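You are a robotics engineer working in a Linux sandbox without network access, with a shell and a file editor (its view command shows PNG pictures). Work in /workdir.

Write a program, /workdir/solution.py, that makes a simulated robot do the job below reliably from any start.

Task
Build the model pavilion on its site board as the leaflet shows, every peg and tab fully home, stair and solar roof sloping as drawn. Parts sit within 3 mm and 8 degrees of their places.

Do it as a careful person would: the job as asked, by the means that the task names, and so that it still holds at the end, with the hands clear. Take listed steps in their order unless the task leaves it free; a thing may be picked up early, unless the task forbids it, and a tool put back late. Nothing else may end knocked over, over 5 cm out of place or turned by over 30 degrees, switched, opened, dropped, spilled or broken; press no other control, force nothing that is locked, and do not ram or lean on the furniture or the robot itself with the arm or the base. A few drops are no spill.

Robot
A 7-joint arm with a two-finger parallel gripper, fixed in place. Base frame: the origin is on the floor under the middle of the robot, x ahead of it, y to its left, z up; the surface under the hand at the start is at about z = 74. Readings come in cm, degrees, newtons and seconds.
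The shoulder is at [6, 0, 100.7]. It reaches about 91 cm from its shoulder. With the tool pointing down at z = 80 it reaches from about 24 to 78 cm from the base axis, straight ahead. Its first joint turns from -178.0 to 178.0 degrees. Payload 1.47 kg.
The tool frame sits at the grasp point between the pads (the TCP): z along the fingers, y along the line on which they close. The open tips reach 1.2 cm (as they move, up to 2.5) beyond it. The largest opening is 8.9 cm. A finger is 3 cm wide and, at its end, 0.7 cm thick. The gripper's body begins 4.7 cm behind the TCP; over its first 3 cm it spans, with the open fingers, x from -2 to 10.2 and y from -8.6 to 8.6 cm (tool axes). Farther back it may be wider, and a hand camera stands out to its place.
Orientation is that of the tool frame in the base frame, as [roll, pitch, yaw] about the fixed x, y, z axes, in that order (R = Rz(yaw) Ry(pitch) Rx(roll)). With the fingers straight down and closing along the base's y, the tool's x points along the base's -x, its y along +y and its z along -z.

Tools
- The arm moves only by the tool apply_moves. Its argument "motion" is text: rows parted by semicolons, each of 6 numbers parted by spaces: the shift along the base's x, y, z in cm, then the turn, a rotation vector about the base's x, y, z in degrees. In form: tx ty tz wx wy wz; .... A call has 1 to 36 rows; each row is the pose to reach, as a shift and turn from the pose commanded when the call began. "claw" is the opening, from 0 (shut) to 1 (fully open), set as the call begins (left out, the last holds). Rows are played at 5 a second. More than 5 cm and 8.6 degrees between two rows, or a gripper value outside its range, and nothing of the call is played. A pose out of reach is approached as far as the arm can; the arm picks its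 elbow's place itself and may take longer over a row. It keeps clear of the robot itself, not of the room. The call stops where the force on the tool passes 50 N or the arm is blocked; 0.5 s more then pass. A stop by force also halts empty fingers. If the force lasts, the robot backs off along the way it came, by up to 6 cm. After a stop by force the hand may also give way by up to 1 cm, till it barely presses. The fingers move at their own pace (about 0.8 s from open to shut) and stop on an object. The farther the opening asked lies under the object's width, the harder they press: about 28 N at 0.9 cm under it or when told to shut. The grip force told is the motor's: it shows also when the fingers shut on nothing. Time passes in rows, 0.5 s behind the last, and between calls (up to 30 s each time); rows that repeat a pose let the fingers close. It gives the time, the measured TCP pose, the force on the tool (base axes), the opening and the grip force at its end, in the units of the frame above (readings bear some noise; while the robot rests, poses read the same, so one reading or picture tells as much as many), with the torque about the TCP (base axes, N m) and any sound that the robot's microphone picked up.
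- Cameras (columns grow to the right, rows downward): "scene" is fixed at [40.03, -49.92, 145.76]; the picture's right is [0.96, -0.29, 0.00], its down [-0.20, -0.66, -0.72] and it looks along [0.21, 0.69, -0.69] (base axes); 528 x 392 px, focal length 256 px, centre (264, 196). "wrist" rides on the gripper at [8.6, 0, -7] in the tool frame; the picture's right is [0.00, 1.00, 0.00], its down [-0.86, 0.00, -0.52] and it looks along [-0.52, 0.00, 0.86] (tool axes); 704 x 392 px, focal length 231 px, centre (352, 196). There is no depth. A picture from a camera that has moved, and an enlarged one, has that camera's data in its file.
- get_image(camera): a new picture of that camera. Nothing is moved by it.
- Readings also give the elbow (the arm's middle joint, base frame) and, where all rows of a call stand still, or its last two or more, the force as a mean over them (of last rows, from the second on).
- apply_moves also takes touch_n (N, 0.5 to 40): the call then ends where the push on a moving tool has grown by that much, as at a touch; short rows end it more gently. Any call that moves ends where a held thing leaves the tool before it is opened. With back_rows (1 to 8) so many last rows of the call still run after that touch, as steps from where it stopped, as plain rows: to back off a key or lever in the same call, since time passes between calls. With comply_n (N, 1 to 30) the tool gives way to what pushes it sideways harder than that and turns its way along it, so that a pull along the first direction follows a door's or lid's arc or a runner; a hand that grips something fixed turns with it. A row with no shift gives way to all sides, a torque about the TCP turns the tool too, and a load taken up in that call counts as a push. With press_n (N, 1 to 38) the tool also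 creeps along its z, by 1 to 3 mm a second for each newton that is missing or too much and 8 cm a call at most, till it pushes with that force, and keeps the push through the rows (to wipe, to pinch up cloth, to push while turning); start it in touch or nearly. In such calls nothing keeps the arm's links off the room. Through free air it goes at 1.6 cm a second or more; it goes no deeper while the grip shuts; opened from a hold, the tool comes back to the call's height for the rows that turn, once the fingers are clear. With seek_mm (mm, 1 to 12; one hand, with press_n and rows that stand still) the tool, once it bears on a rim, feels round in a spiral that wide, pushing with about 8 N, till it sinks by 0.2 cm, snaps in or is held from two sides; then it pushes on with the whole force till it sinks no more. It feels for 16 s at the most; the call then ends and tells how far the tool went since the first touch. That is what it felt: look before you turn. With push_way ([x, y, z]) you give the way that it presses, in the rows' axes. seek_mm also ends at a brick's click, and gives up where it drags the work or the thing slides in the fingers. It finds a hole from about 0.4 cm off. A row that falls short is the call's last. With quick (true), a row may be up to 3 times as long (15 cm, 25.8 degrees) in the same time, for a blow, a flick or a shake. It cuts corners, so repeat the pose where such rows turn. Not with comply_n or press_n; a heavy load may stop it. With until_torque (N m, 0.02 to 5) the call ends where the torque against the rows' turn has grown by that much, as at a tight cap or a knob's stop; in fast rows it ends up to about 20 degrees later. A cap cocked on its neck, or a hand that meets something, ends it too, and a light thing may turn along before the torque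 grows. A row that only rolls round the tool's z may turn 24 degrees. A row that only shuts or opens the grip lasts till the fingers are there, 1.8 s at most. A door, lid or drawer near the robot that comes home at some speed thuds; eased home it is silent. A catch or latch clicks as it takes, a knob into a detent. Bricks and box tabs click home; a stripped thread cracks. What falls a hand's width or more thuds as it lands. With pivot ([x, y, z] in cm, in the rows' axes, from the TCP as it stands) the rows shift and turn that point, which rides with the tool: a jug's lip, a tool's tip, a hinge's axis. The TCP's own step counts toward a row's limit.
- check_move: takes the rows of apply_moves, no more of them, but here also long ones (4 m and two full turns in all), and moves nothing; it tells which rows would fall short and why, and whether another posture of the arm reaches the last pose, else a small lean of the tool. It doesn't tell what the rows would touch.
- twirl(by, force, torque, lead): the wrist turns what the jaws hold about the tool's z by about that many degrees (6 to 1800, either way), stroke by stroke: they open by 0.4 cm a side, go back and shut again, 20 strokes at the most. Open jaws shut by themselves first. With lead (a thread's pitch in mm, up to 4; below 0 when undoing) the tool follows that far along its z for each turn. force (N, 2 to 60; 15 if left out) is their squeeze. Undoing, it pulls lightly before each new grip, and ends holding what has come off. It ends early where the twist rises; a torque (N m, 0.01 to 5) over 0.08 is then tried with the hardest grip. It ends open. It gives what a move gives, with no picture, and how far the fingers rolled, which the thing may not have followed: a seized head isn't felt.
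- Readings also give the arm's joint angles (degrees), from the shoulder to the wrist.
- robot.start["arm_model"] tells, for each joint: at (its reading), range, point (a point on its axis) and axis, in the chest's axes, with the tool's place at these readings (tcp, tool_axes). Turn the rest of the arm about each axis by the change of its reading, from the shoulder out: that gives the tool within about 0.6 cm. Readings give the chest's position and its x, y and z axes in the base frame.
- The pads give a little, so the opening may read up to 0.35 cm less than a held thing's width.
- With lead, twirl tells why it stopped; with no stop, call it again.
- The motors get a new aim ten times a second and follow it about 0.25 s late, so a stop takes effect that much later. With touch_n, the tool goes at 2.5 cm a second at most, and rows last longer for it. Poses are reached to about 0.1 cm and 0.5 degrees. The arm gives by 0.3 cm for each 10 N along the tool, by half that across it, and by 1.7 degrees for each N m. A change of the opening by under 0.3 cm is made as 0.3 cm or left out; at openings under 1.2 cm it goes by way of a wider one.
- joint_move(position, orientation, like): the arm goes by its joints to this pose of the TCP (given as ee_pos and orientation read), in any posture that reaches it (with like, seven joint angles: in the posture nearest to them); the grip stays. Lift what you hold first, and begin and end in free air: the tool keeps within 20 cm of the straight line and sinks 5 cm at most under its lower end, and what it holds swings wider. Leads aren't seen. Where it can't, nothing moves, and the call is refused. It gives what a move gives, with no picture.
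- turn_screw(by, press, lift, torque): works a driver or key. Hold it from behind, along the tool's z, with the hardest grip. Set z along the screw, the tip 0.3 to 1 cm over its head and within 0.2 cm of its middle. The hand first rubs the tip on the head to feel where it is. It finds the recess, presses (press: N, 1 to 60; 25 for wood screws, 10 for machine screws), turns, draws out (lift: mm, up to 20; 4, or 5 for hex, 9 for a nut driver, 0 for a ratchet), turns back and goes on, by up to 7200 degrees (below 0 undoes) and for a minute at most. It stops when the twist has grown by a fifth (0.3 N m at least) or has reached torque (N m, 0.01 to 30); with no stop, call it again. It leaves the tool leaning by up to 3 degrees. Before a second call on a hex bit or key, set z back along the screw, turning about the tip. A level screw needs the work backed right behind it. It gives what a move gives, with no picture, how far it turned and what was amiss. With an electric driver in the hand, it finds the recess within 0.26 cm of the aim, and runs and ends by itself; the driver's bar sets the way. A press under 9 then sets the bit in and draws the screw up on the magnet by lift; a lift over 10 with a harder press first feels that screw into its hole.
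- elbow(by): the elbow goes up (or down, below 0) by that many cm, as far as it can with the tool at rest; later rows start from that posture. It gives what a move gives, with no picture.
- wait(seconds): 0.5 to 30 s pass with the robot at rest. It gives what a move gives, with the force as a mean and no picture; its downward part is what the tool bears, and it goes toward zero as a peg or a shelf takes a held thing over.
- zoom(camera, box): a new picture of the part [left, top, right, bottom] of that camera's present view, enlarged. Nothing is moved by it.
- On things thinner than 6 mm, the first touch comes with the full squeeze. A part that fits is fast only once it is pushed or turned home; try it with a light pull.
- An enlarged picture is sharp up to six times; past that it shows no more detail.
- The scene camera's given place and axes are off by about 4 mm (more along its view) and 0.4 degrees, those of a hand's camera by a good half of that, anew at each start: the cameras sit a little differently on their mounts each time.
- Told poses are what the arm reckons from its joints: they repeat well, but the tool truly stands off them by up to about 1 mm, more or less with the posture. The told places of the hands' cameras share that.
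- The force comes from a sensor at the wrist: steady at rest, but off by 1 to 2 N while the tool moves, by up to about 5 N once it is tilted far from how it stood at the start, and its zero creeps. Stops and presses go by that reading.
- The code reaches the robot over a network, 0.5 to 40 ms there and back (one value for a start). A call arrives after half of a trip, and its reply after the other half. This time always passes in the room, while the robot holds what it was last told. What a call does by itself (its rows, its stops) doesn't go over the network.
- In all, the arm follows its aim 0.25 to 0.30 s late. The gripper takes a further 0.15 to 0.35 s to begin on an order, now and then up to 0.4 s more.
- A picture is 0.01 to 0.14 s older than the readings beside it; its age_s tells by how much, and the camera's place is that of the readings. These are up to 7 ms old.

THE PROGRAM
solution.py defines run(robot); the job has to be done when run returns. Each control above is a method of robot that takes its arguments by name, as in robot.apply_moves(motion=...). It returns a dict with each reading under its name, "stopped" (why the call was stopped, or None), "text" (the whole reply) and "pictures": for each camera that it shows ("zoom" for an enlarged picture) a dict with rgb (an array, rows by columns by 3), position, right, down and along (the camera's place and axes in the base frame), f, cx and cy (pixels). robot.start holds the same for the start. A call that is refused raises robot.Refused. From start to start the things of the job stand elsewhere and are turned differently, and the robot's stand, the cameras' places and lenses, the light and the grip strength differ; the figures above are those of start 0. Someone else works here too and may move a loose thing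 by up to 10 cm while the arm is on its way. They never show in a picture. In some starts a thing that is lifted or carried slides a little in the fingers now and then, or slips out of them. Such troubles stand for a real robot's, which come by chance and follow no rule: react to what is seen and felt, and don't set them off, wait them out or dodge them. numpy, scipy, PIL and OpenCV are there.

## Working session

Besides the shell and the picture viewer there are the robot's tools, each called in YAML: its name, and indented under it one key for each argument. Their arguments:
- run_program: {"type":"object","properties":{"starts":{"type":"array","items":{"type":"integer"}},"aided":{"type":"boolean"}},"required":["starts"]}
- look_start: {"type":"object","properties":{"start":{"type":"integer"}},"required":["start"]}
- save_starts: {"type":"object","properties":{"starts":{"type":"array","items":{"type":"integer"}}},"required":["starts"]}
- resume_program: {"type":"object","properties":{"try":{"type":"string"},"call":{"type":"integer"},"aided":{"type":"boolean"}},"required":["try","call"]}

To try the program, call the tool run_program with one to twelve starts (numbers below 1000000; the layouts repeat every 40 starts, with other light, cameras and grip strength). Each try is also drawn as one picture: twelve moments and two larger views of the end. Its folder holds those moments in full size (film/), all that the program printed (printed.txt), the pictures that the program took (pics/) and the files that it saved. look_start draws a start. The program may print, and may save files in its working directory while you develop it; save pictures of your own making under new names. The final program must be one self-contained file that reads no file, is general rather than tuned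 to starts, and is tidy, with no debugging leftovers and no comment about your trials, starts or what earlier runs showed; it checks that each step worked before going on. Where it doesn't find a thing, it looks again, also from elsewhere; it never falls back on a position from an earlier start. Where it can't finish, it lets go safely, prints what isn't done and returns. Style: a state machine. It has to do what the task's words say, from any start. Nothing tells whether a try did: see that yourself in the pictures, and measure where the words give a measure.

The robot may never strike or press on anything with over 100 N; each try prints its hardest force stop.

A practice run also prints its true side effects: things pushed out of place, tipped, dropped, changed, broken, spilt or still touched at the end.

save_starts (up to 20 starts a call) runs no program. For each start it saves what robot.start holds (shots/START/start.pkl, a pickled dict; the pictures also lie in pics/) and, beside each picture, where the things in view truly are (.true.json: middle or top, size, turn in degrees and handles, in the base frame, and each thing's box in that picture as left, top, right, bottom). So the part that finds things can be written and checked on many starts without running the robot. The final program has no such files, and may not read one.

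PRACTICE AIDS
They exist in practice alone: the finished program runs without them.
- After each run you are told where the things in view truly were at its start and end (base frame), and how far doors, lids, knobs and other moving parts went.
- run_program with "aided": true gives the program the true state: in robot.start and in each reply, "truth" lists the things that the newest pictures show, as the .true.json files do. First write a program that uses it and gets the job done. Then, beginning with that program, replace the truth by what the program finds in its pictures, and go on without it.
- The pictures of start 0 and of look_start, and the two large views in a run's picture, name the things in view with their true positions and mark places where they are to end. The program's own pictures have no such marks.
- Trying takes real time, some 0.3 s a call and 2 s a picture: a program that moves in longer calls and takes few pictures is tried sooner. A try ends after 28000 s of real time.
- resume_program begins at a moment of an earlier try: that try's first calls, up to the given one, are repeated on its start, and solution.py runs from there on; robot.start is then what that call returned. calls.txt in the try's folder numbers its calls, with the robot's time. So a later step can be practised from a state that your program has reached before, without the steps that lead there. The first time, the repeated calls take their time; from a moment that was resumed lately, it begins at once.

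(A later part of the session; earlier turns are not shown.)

run_program:
  starts: [24,25,26,27]

```text
start 24: the program ran to its end; ended at 871 s after 583 calls; force stops 0; side effects: none; picture: runs/045_start24/film.png
truly, at the start (base frame, cm): model site board middle [49.9, -7.3, 74.9], turned 11.0 degrees; grey lift core middle [40.6, 34.8, 76.5], turned -132.0 degrees; white column middle [32.3, 24.6, 77.2], turned -77.0 degrees; white column middle [33.4, 19.8, 77.2], turned -77.0 degrees; white column middle [34.6, 14.9, 77.2], turned -77.0 degrees; white column middle [35.7, 10.0, 77.2], turned -77.0 degrees; orange wall middle [37.9, 24.9, 76.9], turned -77.0 degrees; yellow end wall middle [39.5, -24.9, 77.2], turned -94.0 degrees; teal window screen middle [33.6, -28.0, 76.9], turned -94.0 degrees; round tree middle [50.0, 34.6, 76.8], turned -53.0 degrees; orange wall middle [39.5, 17.9, 76.9], turned -77.0 degrees; yellow end wall middle [39.2, -29.4, 77.2], turned -94.0 degrees; teal window screen middle [29.6, -27.7, 76.9], turned -94.0 degrees; round tree middle [30.5, 15.9, 76.8], turned -180.0 degrees; pointed tree middle [30.4, 0.8, 77.5], turned -47.0 degrees; red stair middle [56.9, -42.2, 76.8], turned 126.0 degrees
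truly, at the end (base frame, cm): model site board middle [49.9, -7.3, 74.9], turned 11.0 degrees; yellow end wall middle [41.0, -7.6, 83.0], turned 11.0 degrees; round tree middle [43.0, -15.9, 78.0], turned -162.0 degrees; orange wall middle [46.2, -10.6, 77.7], turned -169.0 degrees; yellow end wall middle [53.6, -5.2, 83.0], turned 11.0 degrees; teal window screen middle [48.1, -10.3, 82.7], turned 12.0 degrees; round tree middle [53.8, -13.7, 78.0], turned 73.0 degrees; pointed tree middle [61.8, -10.6, 78.7], turned -63.0 degrees; red stair middle [55.8, -3.4, 78.0], turned 11.0 degrees; solar roof middle [50.8, -5.8, 86.4], turned 11.0 degrees; gold lantern middle [45.4, -6.7, 90.1], turned 180.0 degrees; white upper floor middle [47.3, -6.4, 82.7], turned -169.0 degrees; grey roof middle [47.3, -6.4, 86.1], turned 11.0 degrees; blue dome middle [45.4, -6.7, 87.8], turned 1.0 degrees; leaflet middle [81.0, -6.8, 87.3], turned -78.0 degrees; model parts holder middle [39.3, 18.6, 74.5], turned -77.0 degrees

start 25: the program ran to its end; ended at 834 s after 531 calls; force stops 0; side effects: none; picture: runs/045_start25/film.png
truly, at the start (base frame, cm): model site board middle [39.5, 4.0, 74.9], turned -146.0 degrees; grey lift core middle [22.1, 26.4, 76.5], turned 35.0 degrees; white column middle [27.5, 41.0, 77.2], turned -90.0 degrees; white column middle [27.5, 36.0, 77.2], turned -90.0 degrees; white column middle [27.5, 31.0, 77.2], turned -90.0 degrees; white column middle [27.5, 26.0, 77.2], turned -90.0 degrees; orange wall middle [33.0, 40.0, 76.9], turned -90.0 degrees; yellow end wall middle [36.5, -15.5, 77.2], turned -90.0 degrees; teal window screen middle [30.8, -19.0, 76.9], turned -90.0 degrees; round tree middle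 [37.5, 45.4, 76.8], turned 72.0 degrees; orange wall middle [33.0, 32.8, 76.9], turned -90.0 degrees; yellow end wall middle [36.5, -20.0, 77.2], turned -90.0 degrees; teal window screen middle [26.8, -19.0, 76.9], turned -90.0 degrees; round tree middle [45.3, 26.9, 76.8], turned 96.0 degrees; pointed tree middle [56.4, 27.0, 77.5], turned 62.0 degrees; red stair middle [37.0, -39.9, 76.8], turned 119.0 degrees
truly, at the end (base frame, cm): model site board middle [39.5, 4.0, 74.9], turned -146.0 degrees; white column middle [45.6, 11.0, 78.0], turned -116.0 degrees; yellow end wall middle [47.9, 7.7, 83.0], turned 34.0 degrees; round tree middle [33.6, 8.4, 78.0], turned 136.0 degrees; orange wall middle [41.8, 8.5, 77.7], turned -146.0 degrees; yellow end wall middle [37.2, 0.6, 83.0], turned 34.0 degrees; teal window screen middle [40.3, 7.4, 82.7], turned 33.0 degrees; round tree middle [42.8, 14.5, 78.0], turned -172.0 degrees; pointed tree middle [27.3, 2.5, 78.7], turned 77.0 degrees; red stair middle [35.7, -1.8, 78.0], turned -147.0 degrees; solar roof middle [39.7, 2.2, 86.4], turned -147.0 degrees; gold lantern middle [44.2, 5.2, 90.1], turned 158.0 degrees; white upper floor middle [42.5, 4.1, 82.7], turned 34.0 degrees; grey roof middle [42.6, 4.1, 86.1], turned -146.0 degrees; blue dome middle [44.2, 5.2, 87.8], turned -138.0 degrees; model parts holder middle [33.0, 33.5, 74.5], turned -90.0 degrees

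start 26: the program ran to its end; ended at 824 s after 530 calls; force stops 0; side effects: none; picture: runs/045_start26/film.png
truly, at the start (base frame, cm): model site board middle [51.2, -11.7, 74.9], turned -97.0 degrees; grey lift core middle [44.3, 31.3, 75.3], turned -89.0 degrees; white column middle [34.0, 24.0, 77.2], turned -87.0 degrees; white column middle [34.2, 19.0, 77.2], turned -87.0 degrees; white column middle [34.4, 14.0, 77.2], turned -87.0 degrees; white column middle [34.7, 9.1, 77.2], turned -87.0 degrees; orange wall middle [39.5, 23.3, 76.9], turned -87.0 degrees; yellow end wall middle [41.1, -34.8, 77.2], turned -91.0 degrees; teal window screen middle [35.3, -38.2, 76.9], turned -91.0 degrees; round tree middle [33.1, 38.2, 76.8], turned -9.0 degrees; orange wall middle [39.9, 16.1, 76.9], turned -87.0 degrees; yellow end wall middle [41.0, -39.3, 77.2], turned -91.0 degrees; teal window screen middle [31.3, -38.2, 76.9], turned -91.0 degrees; round tree middle [32.6, 2.3, 76.8], turned -27.0 degrees; pointed tree middle [36.2, -13.4, 77.5], turned 94.0 degrees; red stair middle [33.7, -19.5, 76.8], turned -155.0 degrees
truly, at the end (base frame, cm): model site board middle [51.2, -11.7, 74.9], turned -97.0 degrees; yellow end wall middle [53.8, -3.1, 83.0], turned 83.0 degrees; round tree middle [45.2, -2.5, 78.0], turned 56.0 degrees; orange wall middle [49.3, -7.2, 77.7], turned -96.0 degrees; yellow end wall middle [52.3, -15.8, 83.0], turned -97.0 degrees; teal window screen middle [49.1, -9.0, 82.7], turned -97.0 degrees; round tree middle [44.0, -13.4, 78.0], turned 171.0 degrees; pointed tree middle [44.5, -22.0, 78.7], turned 58.0 degrees; solar roof middle [52.7, -12.9, 86.4], turned -96.0 degrees; gold lantern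 middle [53.3, -7.4, 90.1], turned 1.0 degrees; white upper floor middle [53.0, -9.4, 82.7], turned 83.0 degrees; grey roof middle [53.1, -9.4, 86.1], turned -97.0 degrees; blue dome middle [53.3, -7.5, 87.8], turned 107.0 degrees; leaflet middle [79.6, -20.5, 87.3], turned -100.0 degrees; model parts holder middle [39.8, 16.8, 74.5], turned -87.0 degrees

start 27: the program ran to its end; ended at 770 s after 532 calls; force stops 0; side effects: none; picture: runs/045_start27/film.png
truly, at the start (base frame, cm): model site board middle [46.7, -3.6, 74.9], turned 167.0 degrees; grey lift core middle [57.9, 36.9, 76.5], turned 171.0 degrees; white column middle [30.1, 32.7, 77.2], turned -91.0 degrees; white column middle [30.0, 27.7, 77.2], turned -91.0 degrees; white column middle [29.9, 22.7, 77.2], turned -91.0 degrees; white column middle [29.8, 17.7, 77.2], turned -91.0 degrees; orange wall middle [35.6, 31.6, 76.9], turned -91.0 degrees; yellow end wall middle [41.5, -25.5, 77.2], turned -90.0 degrees; teal window screen middle [35.8, -29.0, 76.9], turned -90.0 degrees; round tree middle [64.3, 28.5, 76.8], turned -66.0 degrees; orange wall middle [35.4, 24.4, 76.9], turned -91.0 degrees; yellow end wall middle [41.5, -30.0, 77.2], turned -90.0 degrees; teal window screen middle [31.8, -29.0, 76.9], turned -90.0 degrees; round tree middle [38.9, 43.3, 76.8], turned 63.0 degrees; pointed tree middle [40.7, 36.3, 77.5], turned 101.0 degrees; red stair middle [34.8, -46.0, 76.9], turned -174.0 degrees
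truly, at the end (base frame, cm): model site board middle [46.7, -3.6, 74.9], turned 167.0 degrees; white column middle [56.0, -3.2, 78.0], turned -148.0 degrees; white column middle [43.5, -0.3, 78.0], turned -133.0 degrees; yellow end wall middle [55.2, -7.1, 83.0], turned -13.0 degrees; round tree middle [56.6, 1.3, 78.0], turned -15.0 degrees; orange wall middle [51.5, -2.1, 77.7], turned -13.0 degrees; yellow end wall middle [42.7, -4.2, 83.0], turned -13.0 degrees; teal window screen middle [49.8, -1.7, 82.7], turned -13.0 degrees; round tree middle [45.9, 3.8, 78.0], turned 79.0 degrees; pointed tree middle [37.3, 4.3, 78.7], turned 60.0 degrees; red stair middle [39.8, -4.7, 78.0], turned 167.0 degrees; solar roof middle [45.6, -4.8, 86.4], turned 166.0 degrees; gold lantern middle [50.8, -6.1, 90.1], turned -68.0 degrees; white upper floor middle [48.9, -5.6, 82.7], turned -13.0 degrees; grey roof middle [48.9, -5.6, 86.1], turned 167.0 degrees; blue dome middle [50.8, -6.1, 87.8], turned -29.0 degrees
```

View /workdir/runs/045_start26/film.png

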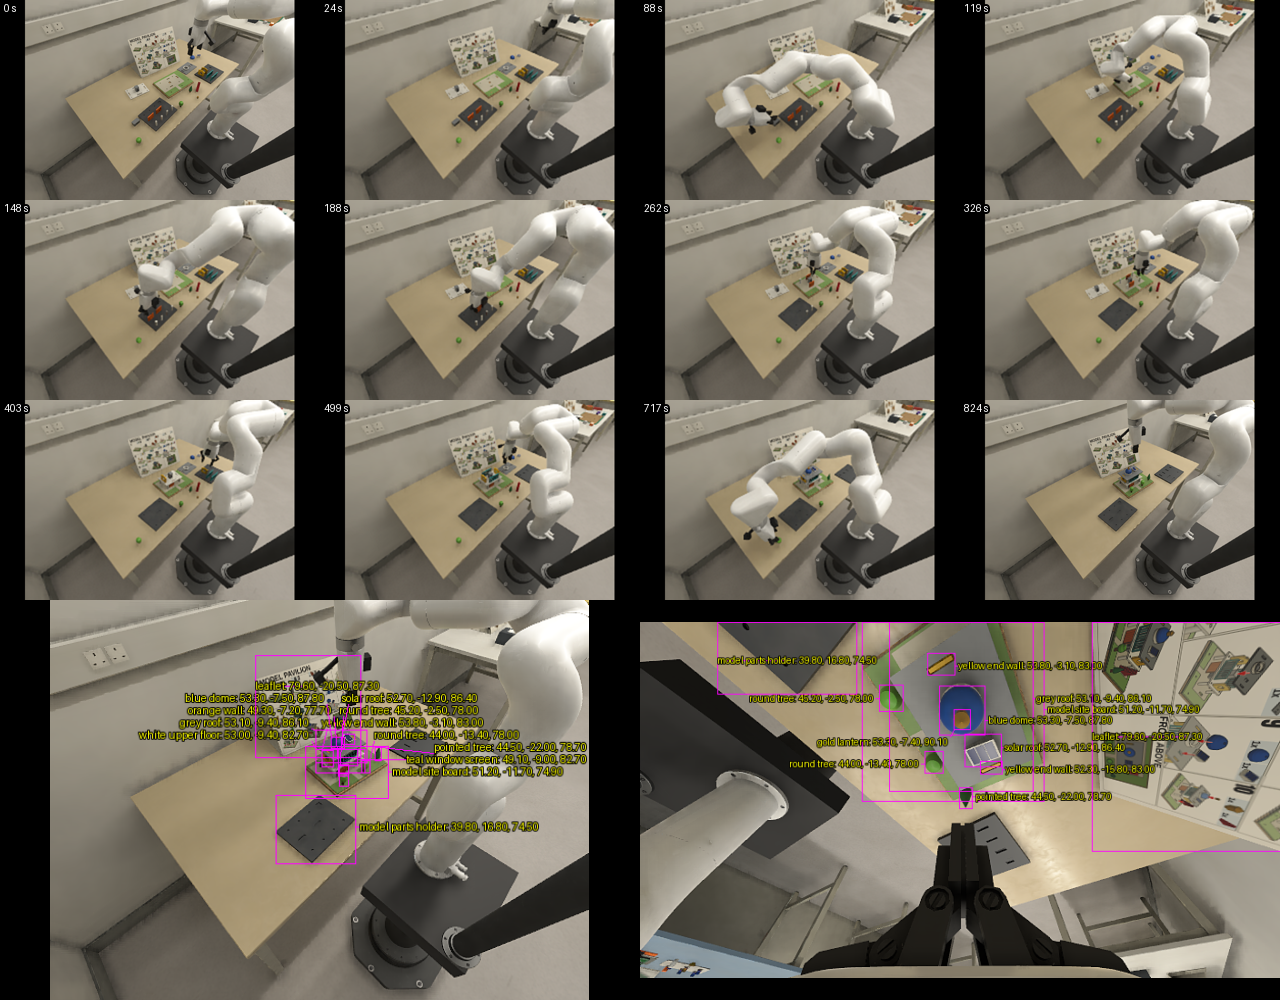

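```bash
cd /workdir; for s in 24 25 26 27; do echo == $s; cat runs/045_start$s/printed.txt; ls runs/045_start$s; tail -3 runs/045_start$s/calls.txt; done; ls runs/045_start26/film; cat tmp/t1.py; grep -n "LEAFLET_STEPS" -A24 src/b_kit.py | head -60
```

```text
== 24
calls.txt
film
film.png
pics
printed.txt
solution.py
580 863.9 s zoom
581 863.9 s zoom
582 870.5 s apply_moves
== 25
calls.txt
film
film.png
pics
printed.txt
solution.py
528 826.8 s zoom
529 826.8 s zoom
530 833.7 s apply_moves
== 26
calls.txt
film
film.png
pics
printed.txt
solution.py
527 816.9 s zoom
528 816.9 s zoom
529 823.8 s apply_moves
== 27
calls.txt
film
film.png
pics
printed.txt
solution.py
528 762.9 s zoom
529 762.9 s zoom
530 770.1 s apply_moves
00_0s.png
01_24s.png
02_88s.png
03_119s.png
04_148s.png
05_188s.png
06_262s.png
07_326s.png
08_403s.png
09_499s.png
10_717s.png
11_824s.png
from dev import *
r=sys.argv[1]
ims=[raw(r,int(c))['rgb'][...,::-1] for c in sys.argv[2:]]
cv2.imwrite('tmp/a.png',tile(ims,2))
210:LEAFLET_STEPS = (       # each part, what it sits on, and its place in the board's frame
211-    [(CORE, BOARD, level(0, 0, 0))]
212-    + [(WALL, BOARD, level(x, y, 0)) for x, y in WALLS]
213-    + [(COLUMN, BOARD, level(x, y, 0)) for x, y in COLUMNS]
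214-    + [(FLOOR, BOARD, level(0, 0, FLOOR_Z))]
215-    + [(END_WALL, FLOOR, level(x, 0, FLOOR_Z + SLAB)) for x in (-6.4, 6.4)]
216-    + [(SCREEN, FLOOR, level(0, y, FLOOR_Z + SLAB)) for y in (4, -4)]
217-    + [(ROOF, FLOOR, level(0, 0, ROOF_Z)),
218-       (DOME, ROOF, level(DOME_X, 0, ROOF_Z + RING_TOP)),
219-       (SOLAR, ROOF, level(SOLAR_X, 0, ROOF_Z + SLAB)),
220-       (LANTERN, DOME, level(DOME_X, 0, ROOF_Z + RING_TOP + DOME_TOP)),
221-       (STAIRS, BOARD, level(*STAIR, 0))]
222-    + [(kind, BOARD, level(x, y, 0)) for kind, (x, y) in zip((POINTED_TREE, ROUND_TREE, ROUND_TREE), TREES)])
```

```bash
cd /workdir; cat > tmp/fin.py <<'EOF'
import sys,glob,os,re,cv2,numpy as np
rows=[]
for run in sys.argv[1:]:
    fs=sorted(glob.glob(f'runs/{run}/pics/*wrist*.png'),key=lambda f:int(re.findall(r'(\d+)_',os.path.basename(f))[0]))
    calls=[l.split() for l in open(f'runs/{run}/calls.txt')]
    gi=[int(c[0]) for c in calls if c and c[-1]=='get_image'][-3:]
    ims=[]
    for g in gi:
        f=[f for f in fs if int(os.path.basename(f).split('_')[0]) in (g,g+1)]
        im=cv2.imread(f[0]); im=im[0:300,152:552]
        im=cv2.resize(im,None,fx=1.25,fy=1.25,interpolation=cv2.INTER_CUBIC)
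        cv2.putText(im,run[-2:],(5,20),0,0.7,(255,0,255),2); ims.append(im)
    rows.append(np.hstack(ims))
cv2.imwrite('tmp/a.png',np.vstack(rows))
EOF
ls runs/045_start26/pics | tail -12; tail -22 runs/045_start26/calls.txt; python3 tmp/fin.py 045_start24 045_start25 045_start26 045_start27
```

```text
570_zoom.json
570_zoom.png
573_wrist.json
573_wrist.png
574_zoom.json
574_zoom.png
575_zoom.json
575_zoom.png
576_zoom.json
576_zoom.png
577_zoom.json
577_zoom.png
508 805.0 s apply_moves
509 806.0 s apply_moves
510 806.0 s get_image
511 806.1 s zoom
512 806.1 s zoom
513 806.2 s zoom
514 806.2 s zoom
515 809.3 s apply_moves
516 810.2 s apply_moves
517 810.3 s get_image
518 810.3 s zoom
519 810.4 s zoom
520 810.4 s zoom
521 810.5 s zoom
522 815.7 s apply_moves
523 816.7 s apply_moves
524 816.7 s get_image
525 816.8 s zoom
526 816.8 s zoom
527 816.9 s zoom
528 816.9 s zoom
529 823.8 s apply_movesTraceback (most recent call last):
  File "/workdir/tmp/fin.py", line 10, in <module>
    im=cv2.imread(f[0]); im=im[0:300,152:552]
                  ~^^^
IndexError: list index out of range
```

```bash
cd /workdir; cat > tmp/fin.py <<'EOF'
import sys,glob,os,re,cv2,numpy as np
rows=[]
for run in sys.argv[1:]:
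    fs=sorted(glob.glob(f'runs/{run}/pics/*.png'),key=lambda f:int(os.path.basename(f).split('_')[0]))
    z=[f for f in fs if 'zoom' in f][-12:]
    ims=[]
    for k in range(3):
        q=[cv2.imread(f) for f in z[4*k:4*k+4]]
        h,w=q[0].shape[:2]
        q=[cv2.resize(i,(w,h)) for i in q]
        im=np.vstack([np.hstack(q[:2]),np.hstack(q[2:])])
        H,W=im.shape[:2]
        im=im[0:int(H*.72),int(W*.25):int(W*.75)]
        im=cv2.resize(im,(520,416),interpolation=cv2.INTER_AREA)
        cv2.putText(im,run[-2:],(5,20),0,0.7,(255,0,255),2); ims.append(im)
    rows.append(np.hstack(ims))
cv2.imwrite('tmp/a.png',np.vstack(rows))
EOF
python3 tmp/fin.py 045_start24 045_start25 045_start26 045_start27
```

```text
(no output)
```

View /workdir/tmp/a.png

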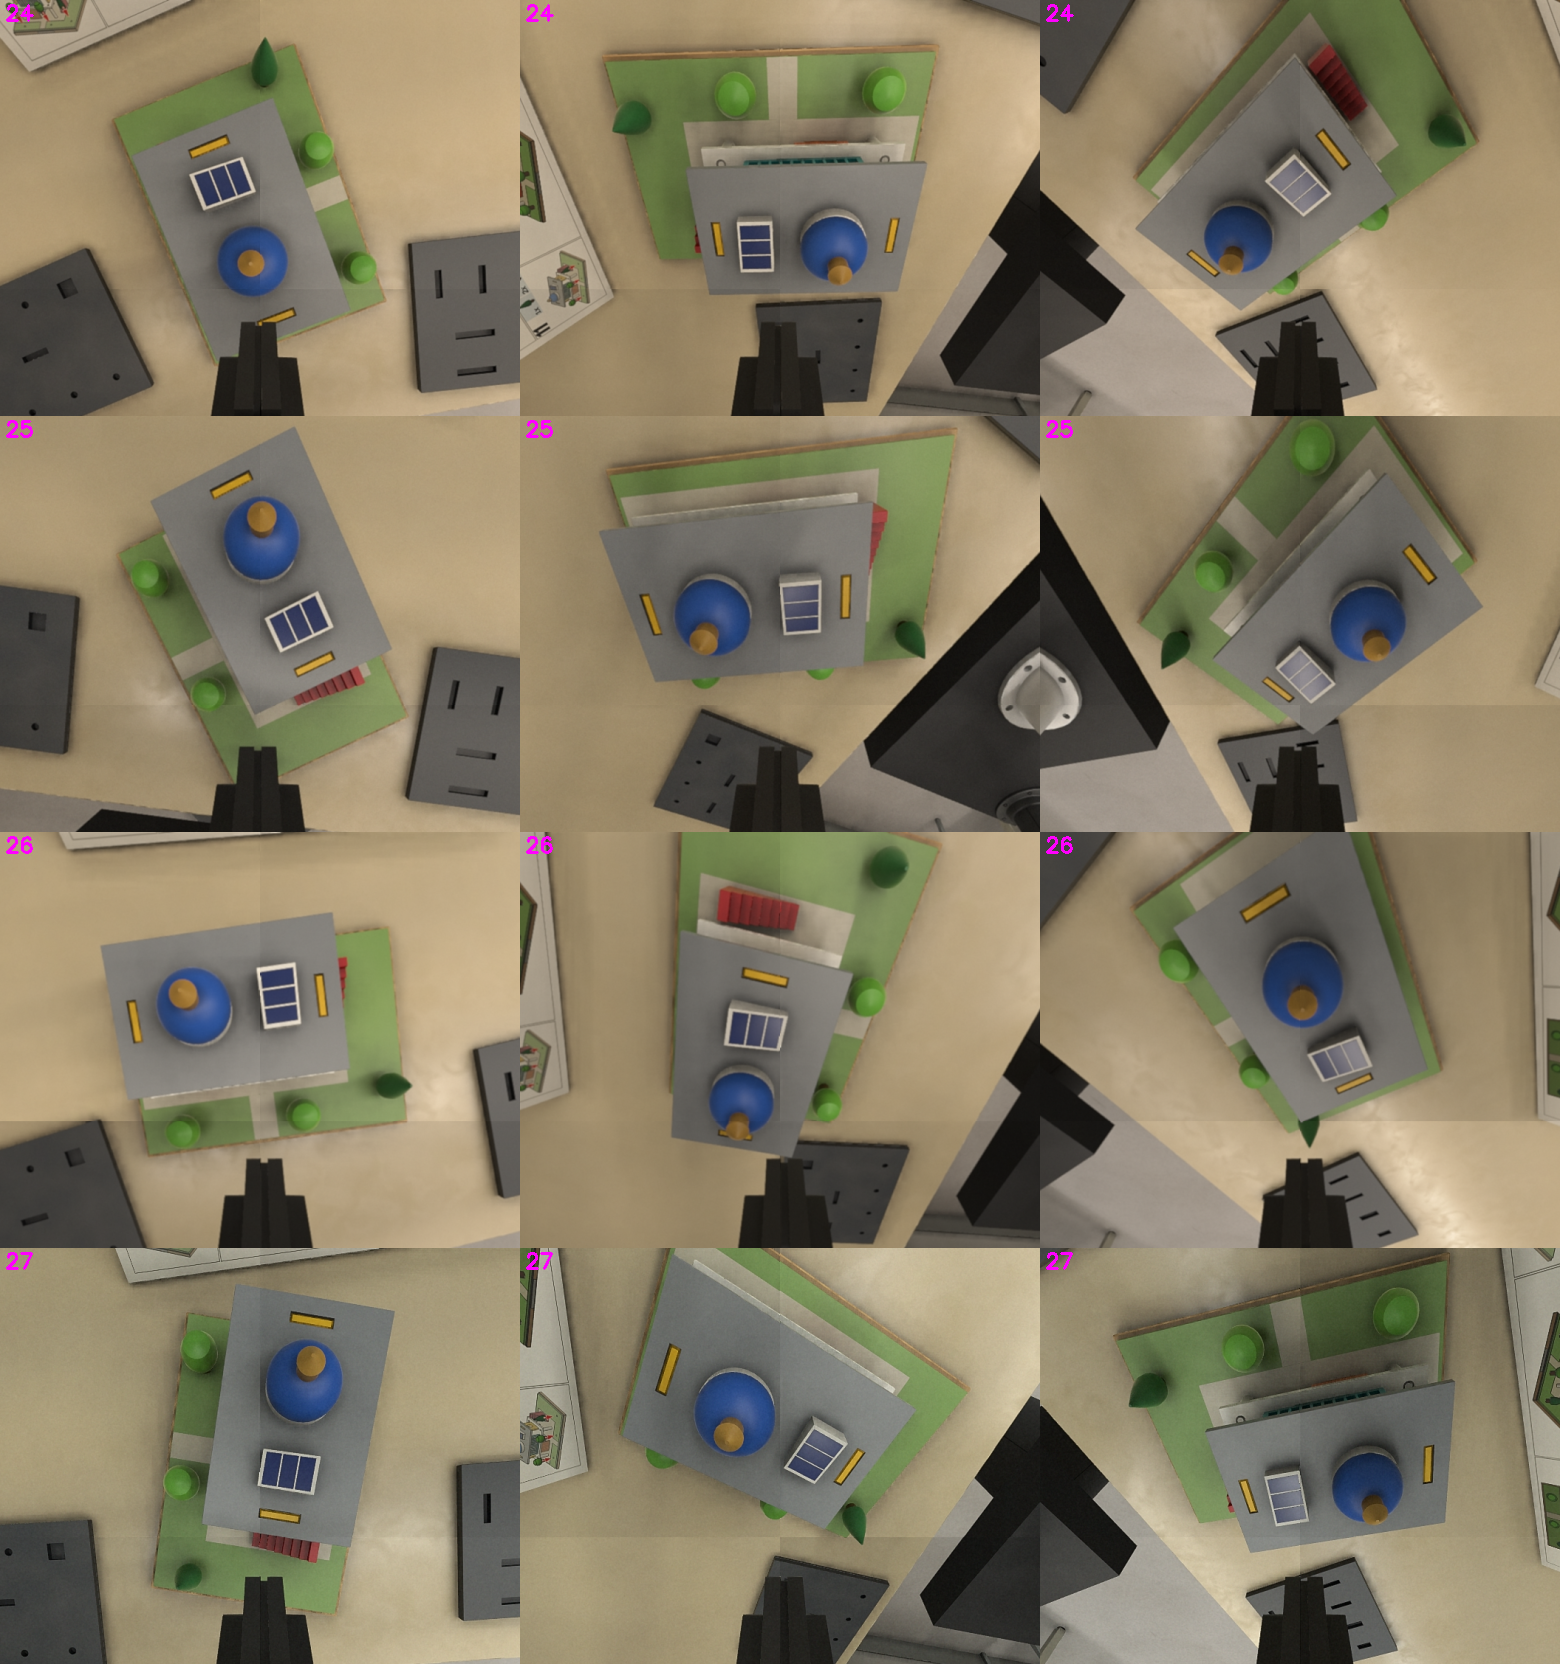

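run_program:
  starts: [28,29,30,31]

```text
start 28: the program ran to its end; ended at 866 s after 578 calls; force stops 0; side effects: none; picture: runs/046_start28/film.png
truly, at the start (base frame, cm): model site board middle [35.4, 39.1, 74.9], turned -133.0 degrees; grey lift core middle [29.4, 55.9, 76.5], turned 107.0 degrees; white column middle [-2.3, 55.3, 77.2], turned -48.0 degrees; white column middle [1.1, 51.6, 77.2], turned -48.0 degrees; white column middle [4.5, 47.9, 77.2], turned -48.0 degrees; white column middle [7.9, 44.3, 77.2], turned -48.0 degrees; orange wall middle [2.5, 58.3, 76.9], turned -48.0 degrees; yellow end wall middle [39.6, 22.6, 77.2], turned -43.0 degrees; teal window screen middle [38.3, 16.1, 76.9], turned -43.0 degrees; round tree middle [7.5, 70.4, 76.8], turned -73.0 degrees; orange wall middle [7.3, 53.0, 76.9], turned -48.0 degrees; yellow end wall middle [42.9, 19.6, 77.2], turned -43.0 degrees; teal window screen middle [35.6, 13.2, 76.9], turned -43.0 degrees; round tree middle [34.8, 63.6, 76.8], turned 76.0 degrees; pointed tree middle [15.5, 41.0, 77.5], turned 46.0 degrees; red stair middle [77.0, 37.4, 76.8], turned -150.0 degrees
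truly, at the end (base frame, cm): model site board middle [35.4, 39.2, 74.9], turned -133.0 degrees; white column middle [39.7, 47.4, 78.0], turned -88.0 degrees; yellow end wall middle [42.7, 44.7, 83.0], turned 47.0 degrees; round tree middle [28.6, 42.1, 78.0], turned -159.0 degrees; yellow end wall middle [33.9, 35.3, 83.0], turned 47.0 degrees; teal window screen middle [35.3, 42.7, 82.7], turned 47.0 degrees; round tree middle [36.1, 50.1, 78.0], turned 20.0 degrees; pointed tree middle [23.9, 34.9, 78.7], turned 37.0 degrees; red stair middle [33.0, 32.6, 78.0], turned -133.0 degrees; solar roof middle [35.9, 37.5, 86.4], turned -133.0 degrees; gold lantern middle [39.6, 41.5, 90.1], turned 69.0 degrees; white upper floor middle [38.3, 40.0, 82.7], turned 47.0 degrees; grey roof middle [38.3, 40.0, 86.1], turned -133.0 degrees; blue dome middle [39.6, 41.5, 87.8], turned -27.0 degrees; leaflet middle [59.1, 64.3, 87.3], turned -42.0 degrees; model parts holder middle [43.1, 14.6, 74.5], turned -43.0 degrees

start 29: the program ran to its end; ended at 1320 s after 847 calls; force stops 0; side effects: none; picture: runs/046_start29/film.png
truly, at the start (base frame, cm): model site board middle [36.0, 36.3, 74.9], turned -52.0 degrees; grey lift core middle [23.8, 24.1, 76.5], turned -103.0 degrees; orange wall middle [1.9, 57.3, 76.9], turned -44.0 degrees; yellow end wall middle [47.4, 16.1, 77.2], turned -40.0 degrees; teal window screen middle [46.4, 9.5, 76.9], turned -40.0 degrees; round tree middle [9.4, 39.5, 76.8], turned 22.0 degrees; orange wall middle [7.0, 52.3, 76.9], turned -44.0 degrees; yellow end wall middle [50.8, 13.2, 77.2], turned -40.0 degrees; teal window screen middle [43.8, 6.4, 76.9], turned -40.0 degrees; round tree middle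 [29.4, 55.6, 76.8], turned 60.0 degrees; pointed tree middle [43.2, 49.7, 77.5], turned -106.0 degrees; red stair middle [29.0, 20.4, 76.8], turned 69.0 degrees; solar roof middle [77.1, 10.7, 75.1], turned -109.0 degrees; gold lantern middle [38.7, 14.8, 75.2], turned -48.0 degrees; white upper floor middle [23.6, 70.0, 76.5], turned 133.0 degrees; grey roof middle [63.1, 25.5, 74.9], turned 95.0 degrees
truly, at the end (base frame, cm): model site board middle [36.0, 36.3, 74.9], turned -52.0 degrees; orange wall middle [31.4, 38.2, 77.7], turned -52.0 degrees; yellow end wall middle [31.8, 44.3, 83.0], turned 128.0 degrees; round tree middle [25.3, 38.7, 78.0], turned 139.0 degrees; yellow end wall middle [39.6, 34.2, 83.0], turned 128.0 degrees; teal window screen middle [32.6, 36.8, 82.7], turned 128.0 degrees; round tree middle [32.0, 30.1, 78.0], turned -130.0 degrees; pointed tree middle [38.4, 24.2, 78.7], turned -175.0 degrees; red stair middle [42.1, 32.9, 78.0], turned -52.0 degrees; solar roof middle [37.9, 36.6, 86.4], turned -52.0 degrees; gold lantern middle [34.5, 40.8, 90.1], turned 18.0 degrees; white upper floor middle [35.7, 39.2, 82.7], turned 128.0 degrees; grey roof middle [35.7, 39.3, 86.1], turned -52.0 degrees; blue dome middle [34.5, 40.8, 87.8], turned -2.0 degrees; leaflet middle [61.5, 60.6, 87.3], turned -41.0 degrees; model parts holder middle [6.5, 52.7, 74.5], turned -44.0 degrees

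start 30: the program ran to its end; ended at 922 s after 610 calls; force stops 0; side effects: none; picture: runs/046_start30/film.png
truly, at the start (base frame, cm): model site board middle [44.1, 42.7, 74.9], turned -40.0 degrees; grey lift core middle [32.3, 34.3, 76.5], turned 36.0 degrees; orange wall middle [9.5, 55.6, 76.9], turned -48.0 degrees; yellow end wall middle [51.4, 22.6, 77.2], turned -42.0 degrees; teal window screen middle [50.2, 16.1, 76.9], turned -42.0 degrees; round tree middle [-2.5, 59.1, 76.8], turned 125.0 degrees; orange wall middle [14.3, 50.2, 76.9], turned -48.0 degrees; yellow end wall middle [54.8, 19.6, 77.2], turned -42.0 degrees; teal window screen middle [47.5, 13.1, 76.9], turned -42.0 degrees; round tree middle [7.8, 78.4, 76.8], turned -146.0 degrees; pointed tree middle [5.3, 64.7, 77.5], turned -132.0 degrees; red stair middle [34.1, 26.0, 76.8], turned 178.0 degrees; solar roof middle [38.6, 19.2, 75.1], turned -170.0 degrees; gold lantern middle [50.7, 3.1, 75.2], turned -35.0 degrees; white upper floor middle [23.9, 70.1, 76.5], turned -81.0 degrees; grey roof middle [66.9, 32.1, 74.9], turned -45.0 degrees
truly, at the end (base frame, cm): model site board middle [44.1, 42.8, 74.9], turned -40.0 degrees; yellow end wall middle [38.2, 49.7, 83.0], turned 140.0 degrees; round tree middle [33.1, 42.8, 78.0], turned -153.0 degrees; yellow end wall middle [48.1, 41.5, 83.0], turned -40.0 degrees; round tree middle [41.6, 35.8, 78.0], turned -113.0 degrees; pointed tree middle [49.0, 31.5, 78.7], turned 121.0 degrees; solar roof middle [45.8, 43.4, 86.4], turned -40.0 degrees; gold lantern middle [41.6, 46.8, 90.1], turned 14.0 degrees; white upper floor middle [43.2, 45.6, 82.7], turned -40.0 degrees; grey roof middle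 [43.2, 45.6, 86.1], turned -39.0 degrees; blue dome middle [41.6, 46.8, 87.8], turned 146.0 degrees; leaflet middle [70.1, 57.0, 87.3], turned -48.0 degrees; model parts holder middle [13.8, 50.7, 74.5], turned -48.0 degrees; model parts holder middle [55.0, 14.6, 74.5], turned -42.0 degrees

start 31: the program ran to its end; ended at 838 s after 560 calls; force stops 0; side effects: none; picture: runs/046_start31/film.png
truly, at the start (base frame, cm): model site board middle [37.7, 32.0, 74.9], turned -46.0 degrees; grey lift core middle [49.4, 42.3, 76.5], turned 154.0 degrees; white column middle [4.6, 48.4, 77.2], turned -45.0 degrees; white column middle [8.1, 44.9, 77.2], turned -45.0 degrees; white column middle [11.7, 41.4, 77.2], turned -45.0 degrees; white column middle [15.2, 37.8, 77.2], turned -45.0 degrees; orange wall middle [9.2, 51.6, 76.9], turned -45.0 degrees; yellow end wall middle [50.9, 14.8, 77.2], turned -45.0 degrees; teal window screen middle [49.4, 8.3, 76.9], turned -45.0 degrees; round tree middle [12.2, 61.2, 76.8], turned -11.0 degrees; orange wall middle [14.3, 46.5, 76.9], turned -45.0 degrees; yellow end wall middle [54.1, 11.7, 77.2], turned -45.0 degrees; teal window screen middle [46.5, 5.5, 76.9], turned -45.0 degrees; round tree middle [17.6, 30.7, 76.8], turned 96.0 degrees; pointed tree middle [53.2, 37.9, 77.5], turned 2.0 degrees; red stair middle [66.2, -3.2, 76.8], turned -31.0 degrees
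truly, at the end (base frame, cm): model site board middle [37.7, 32.0, 74.9], turned -46.0 degrees; yellow end wall middle [32.7, 39.5, 83.0], turned 134.0 degrees; round tree middle [34.4, 25.4, 78.0], turned 2.0 degrees; yellow end wall middle [41.6, 30.4, 83.0], turned -46.0 degrees; round tree middle [26.8, 33.2, 78.0], turned -157.0 degrees; pointed tree middle [41.4, 20.3, 78.7], turned -52.0 degrees; solar roof middle [39.6, 32.4, 86.4], turned -45.0 degrees; gold lantern middle [35.7, 36.3, 90.1], turned -107.0 degrees; white upper floor middle [37.1, 34.9, 82.7], turned 134.0 degrees; grey roof middle [37.2, 34.9, 86.1], turned -46.0 degrees; blue dome middle [35.7, 36.3, 87.8], turned 172.0 degrees; leaflet middle [66.7, 48.0, 87.3], turned -47.0 degrees; model parts holder middle [13.8, 47.0, 74.5], turned -45.0 degrees; model parts holder middle [54.0, 6.6, 74.5], turned -45.0 degrees
```

```bash
cd /workdir; for s in 28 29 30 31; do echo == $s; cat runs/046_start$s/printed.txt; done; cmp solution.py runs/046_start28/solution.py && echo same; python3 tmp/fin.py 046_start28 046_start29 046_start30 046_start31
```

```text
== 28
== 29
== 30
== 31
same
```

View /workdir/tmp/a.png

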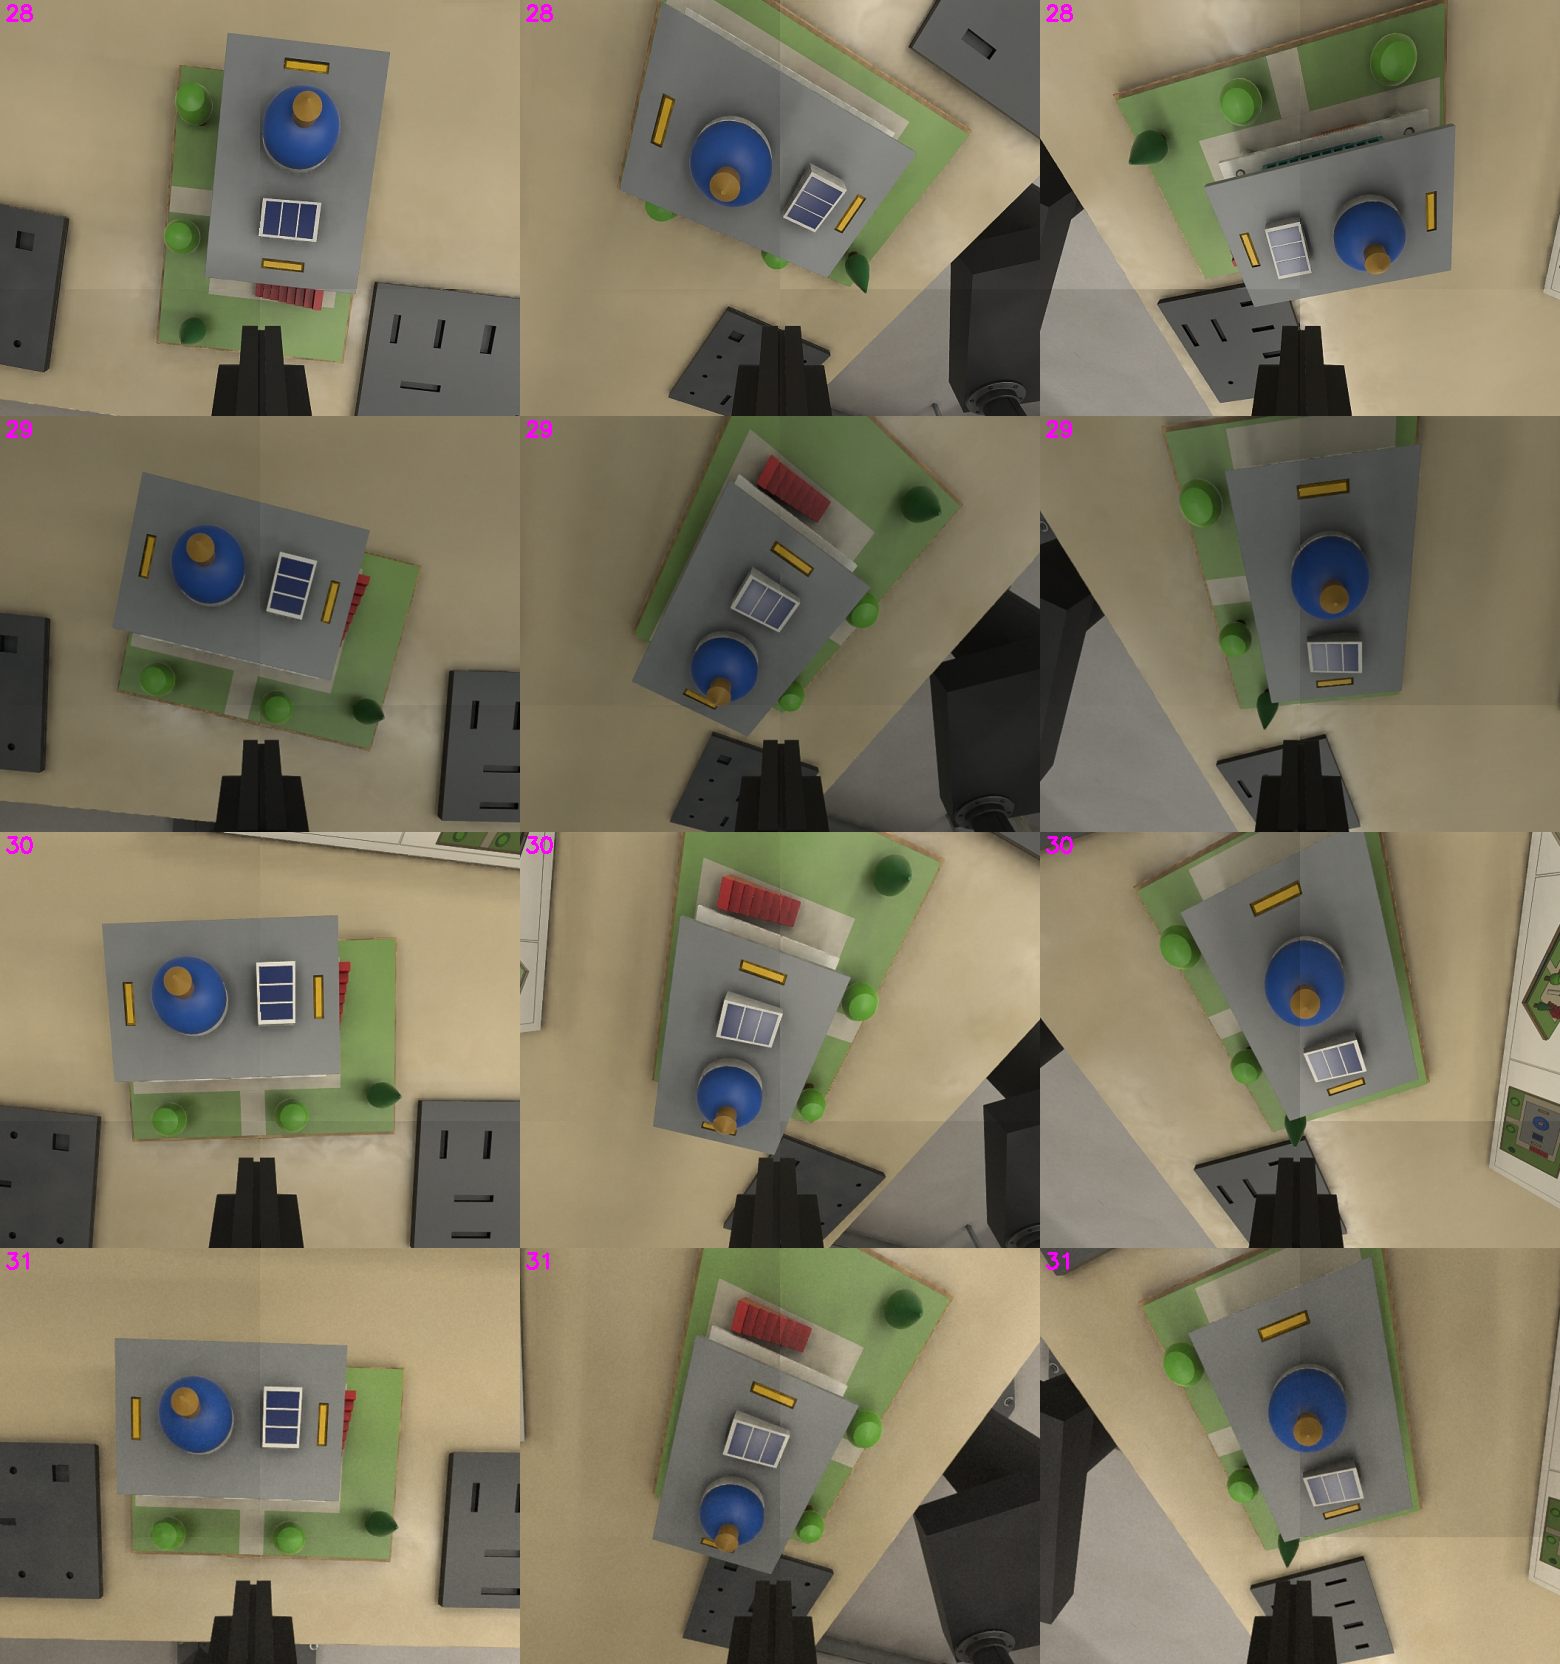

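```bash
cd /workdir; cat > tmp/tl.py <<'EOF'
import sys
for run in sys.argv[1:]:
    calls=[l.split() for l in open(f'runs/{run}/calls.txt') if l[0].isdigit()]
    code={'apply_moves':'m','get_image':'I','zoom':'z','joint_move':'J','elbow':'e','wait':'w','check_move':'c'}
    s=''.join(code.get(c[3],'?') for c in calls)
    s2=s.replace('Izzzz','SCAN_')
    print(run)
    for i in range(0,len(s2),100): print(f'{i:4d} {calls[i][1]:>7}',s2[i:i+100])
EOF
head -3 runs/046_start29/calls.txt; python3 tmp/tl.py 046_start29 046_start28
```

```text
1 3.1 s joint_move
2 4.7 s apply_moves
3 4.7 s get_image
046_start29
   0     3.1 JmSCAN_JmSCAN_JmSCAN_JmSCAN_JmSCAN_JmSCAN_JmSCAN_mmSCAN_mmSCAN_mmSCAN_mmSCAN_mmSCAN_mmmIzmmmmmmmIzmm
 100   106.0 mmIzmmIzmmmmmmmmmmmSCAN_mmSCAN_mmSCAN_emmIzmmIzmmmmmmmIzmIzmmmmIzmmIzmmmmmmmIzmmmmIzmmIzmmIzmmmmmemm
 200   276.0 IzmmmmmmmmmmmmmmmmIzmmmmIzmmIzmmmmmmmIzmmmmIzmmIzmmmmmmmIzmmmmIzmmIzmmmmmmmIzmmmmIzmmIzmmmmmmmIzmmmm
 300   422.9 IzmmIzmmmmmmmIzmmmmIzmmIzmmmmmmmmIzmmmmIzmmmIzmmmmmmmmIzmmmmIzmmmIzmmmmmmmmIzmmmmIzmmmIzmmmmmmmmIzmm
 400   608.2 mmmmmmmmmmmmmmIzmmmmmmmmmmmmmmmmmmmmmmmmmmmmmmmmmmmmmmmmIzmmmmmIzmmmmIzmmSCAN_mmSCAN_mmSCAN_mmIzmmmm
 500   744.3 mmmmmmSCAN_mmSCAN_mmSCAN_mmIzmmIzmmmmmmmIzmmmmIzmmIzmmIzmmmmmmmIzmmmmIzmmIzmmmmmmmIzmmmmIzmmIzmmmmmm
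 600   925.1 mIzmmmmIzmmIzmmmmmmmIzmmmmIzmmIzmmmmmmmIzmmmmIzmmIzmmmmmmmmmmSCAN_mmSCAN_mmmSCAN_mmIzmmIzmmmmmmmmmmS
 700  1097.8 CAN_mmSCAN_mmSCAN_mmIzemmIzmmmmmmmIzmIzmIzmmmmmmmmmmIzmmIzmmmmmmmIzmmmmmmmIzmmIzmmmmmmmIzmmmmmmmIzmm
 800  1260.0 mIzmmIzmmmmmmmIzmIzmmmmIzmmSCAN_mmSCAN_mmSCAN_m
046_start28
   0     2.9 JmSCAN_JmSCAN_JmSCAN_JmSCAN_JmSCAN_JmSCAN_JmSCAN_mmSCAN_mmSCAN_mmSCAN_mmSCAN_mmSCAN_mmIzmmmmmmmIzmmm
 100   100.2 mmmmIzmmIzmmmmmmmIzmmmmIzmmIzmmmmmmmIzmmmmIzmmIzmmmmmmmIzmmmmIzmmIzmmmmmmmIzmmmmIzmmIzmmmmmmmIzmmmmI
 200   258.9 zmmIzmmmmmmmIzmmmmIzmmIzmmmmmmmmIzmIzmmmmIzmmIzmmmmmmmIzmmmmIzmmIzmmmmmmmIzmmmmIzmmIzmmmmmmmIzmmmmIz
 300   419.6 mmIzmmmmmmmIzmmmmIzmmIzmmmmmmmIzmmmmIzmmIzmmmmmmmIzmmmmIzmmIzmmmmmmmIzmmmmmmmmmmmmmmmmIzmmmmIzmmIzmm
 400   573.4 mmmmmIzmmmmIzmmIzmmmmmmmIzmmmmIzmmIzmmmmmmmIzmIzmmmmmmmmmmmmmmmmmmmIzmIzmmmmIzmmSCAN_mmSCAN_mmSCAN_m
 500   749.9 mIzmmmmmmmIzmmmmIzmmIzmmmmmmmIzmmmmIzmmIzmmmmmmmIzmmmmIzmmSCAN_mmSCAN_mmSCAN_m
```

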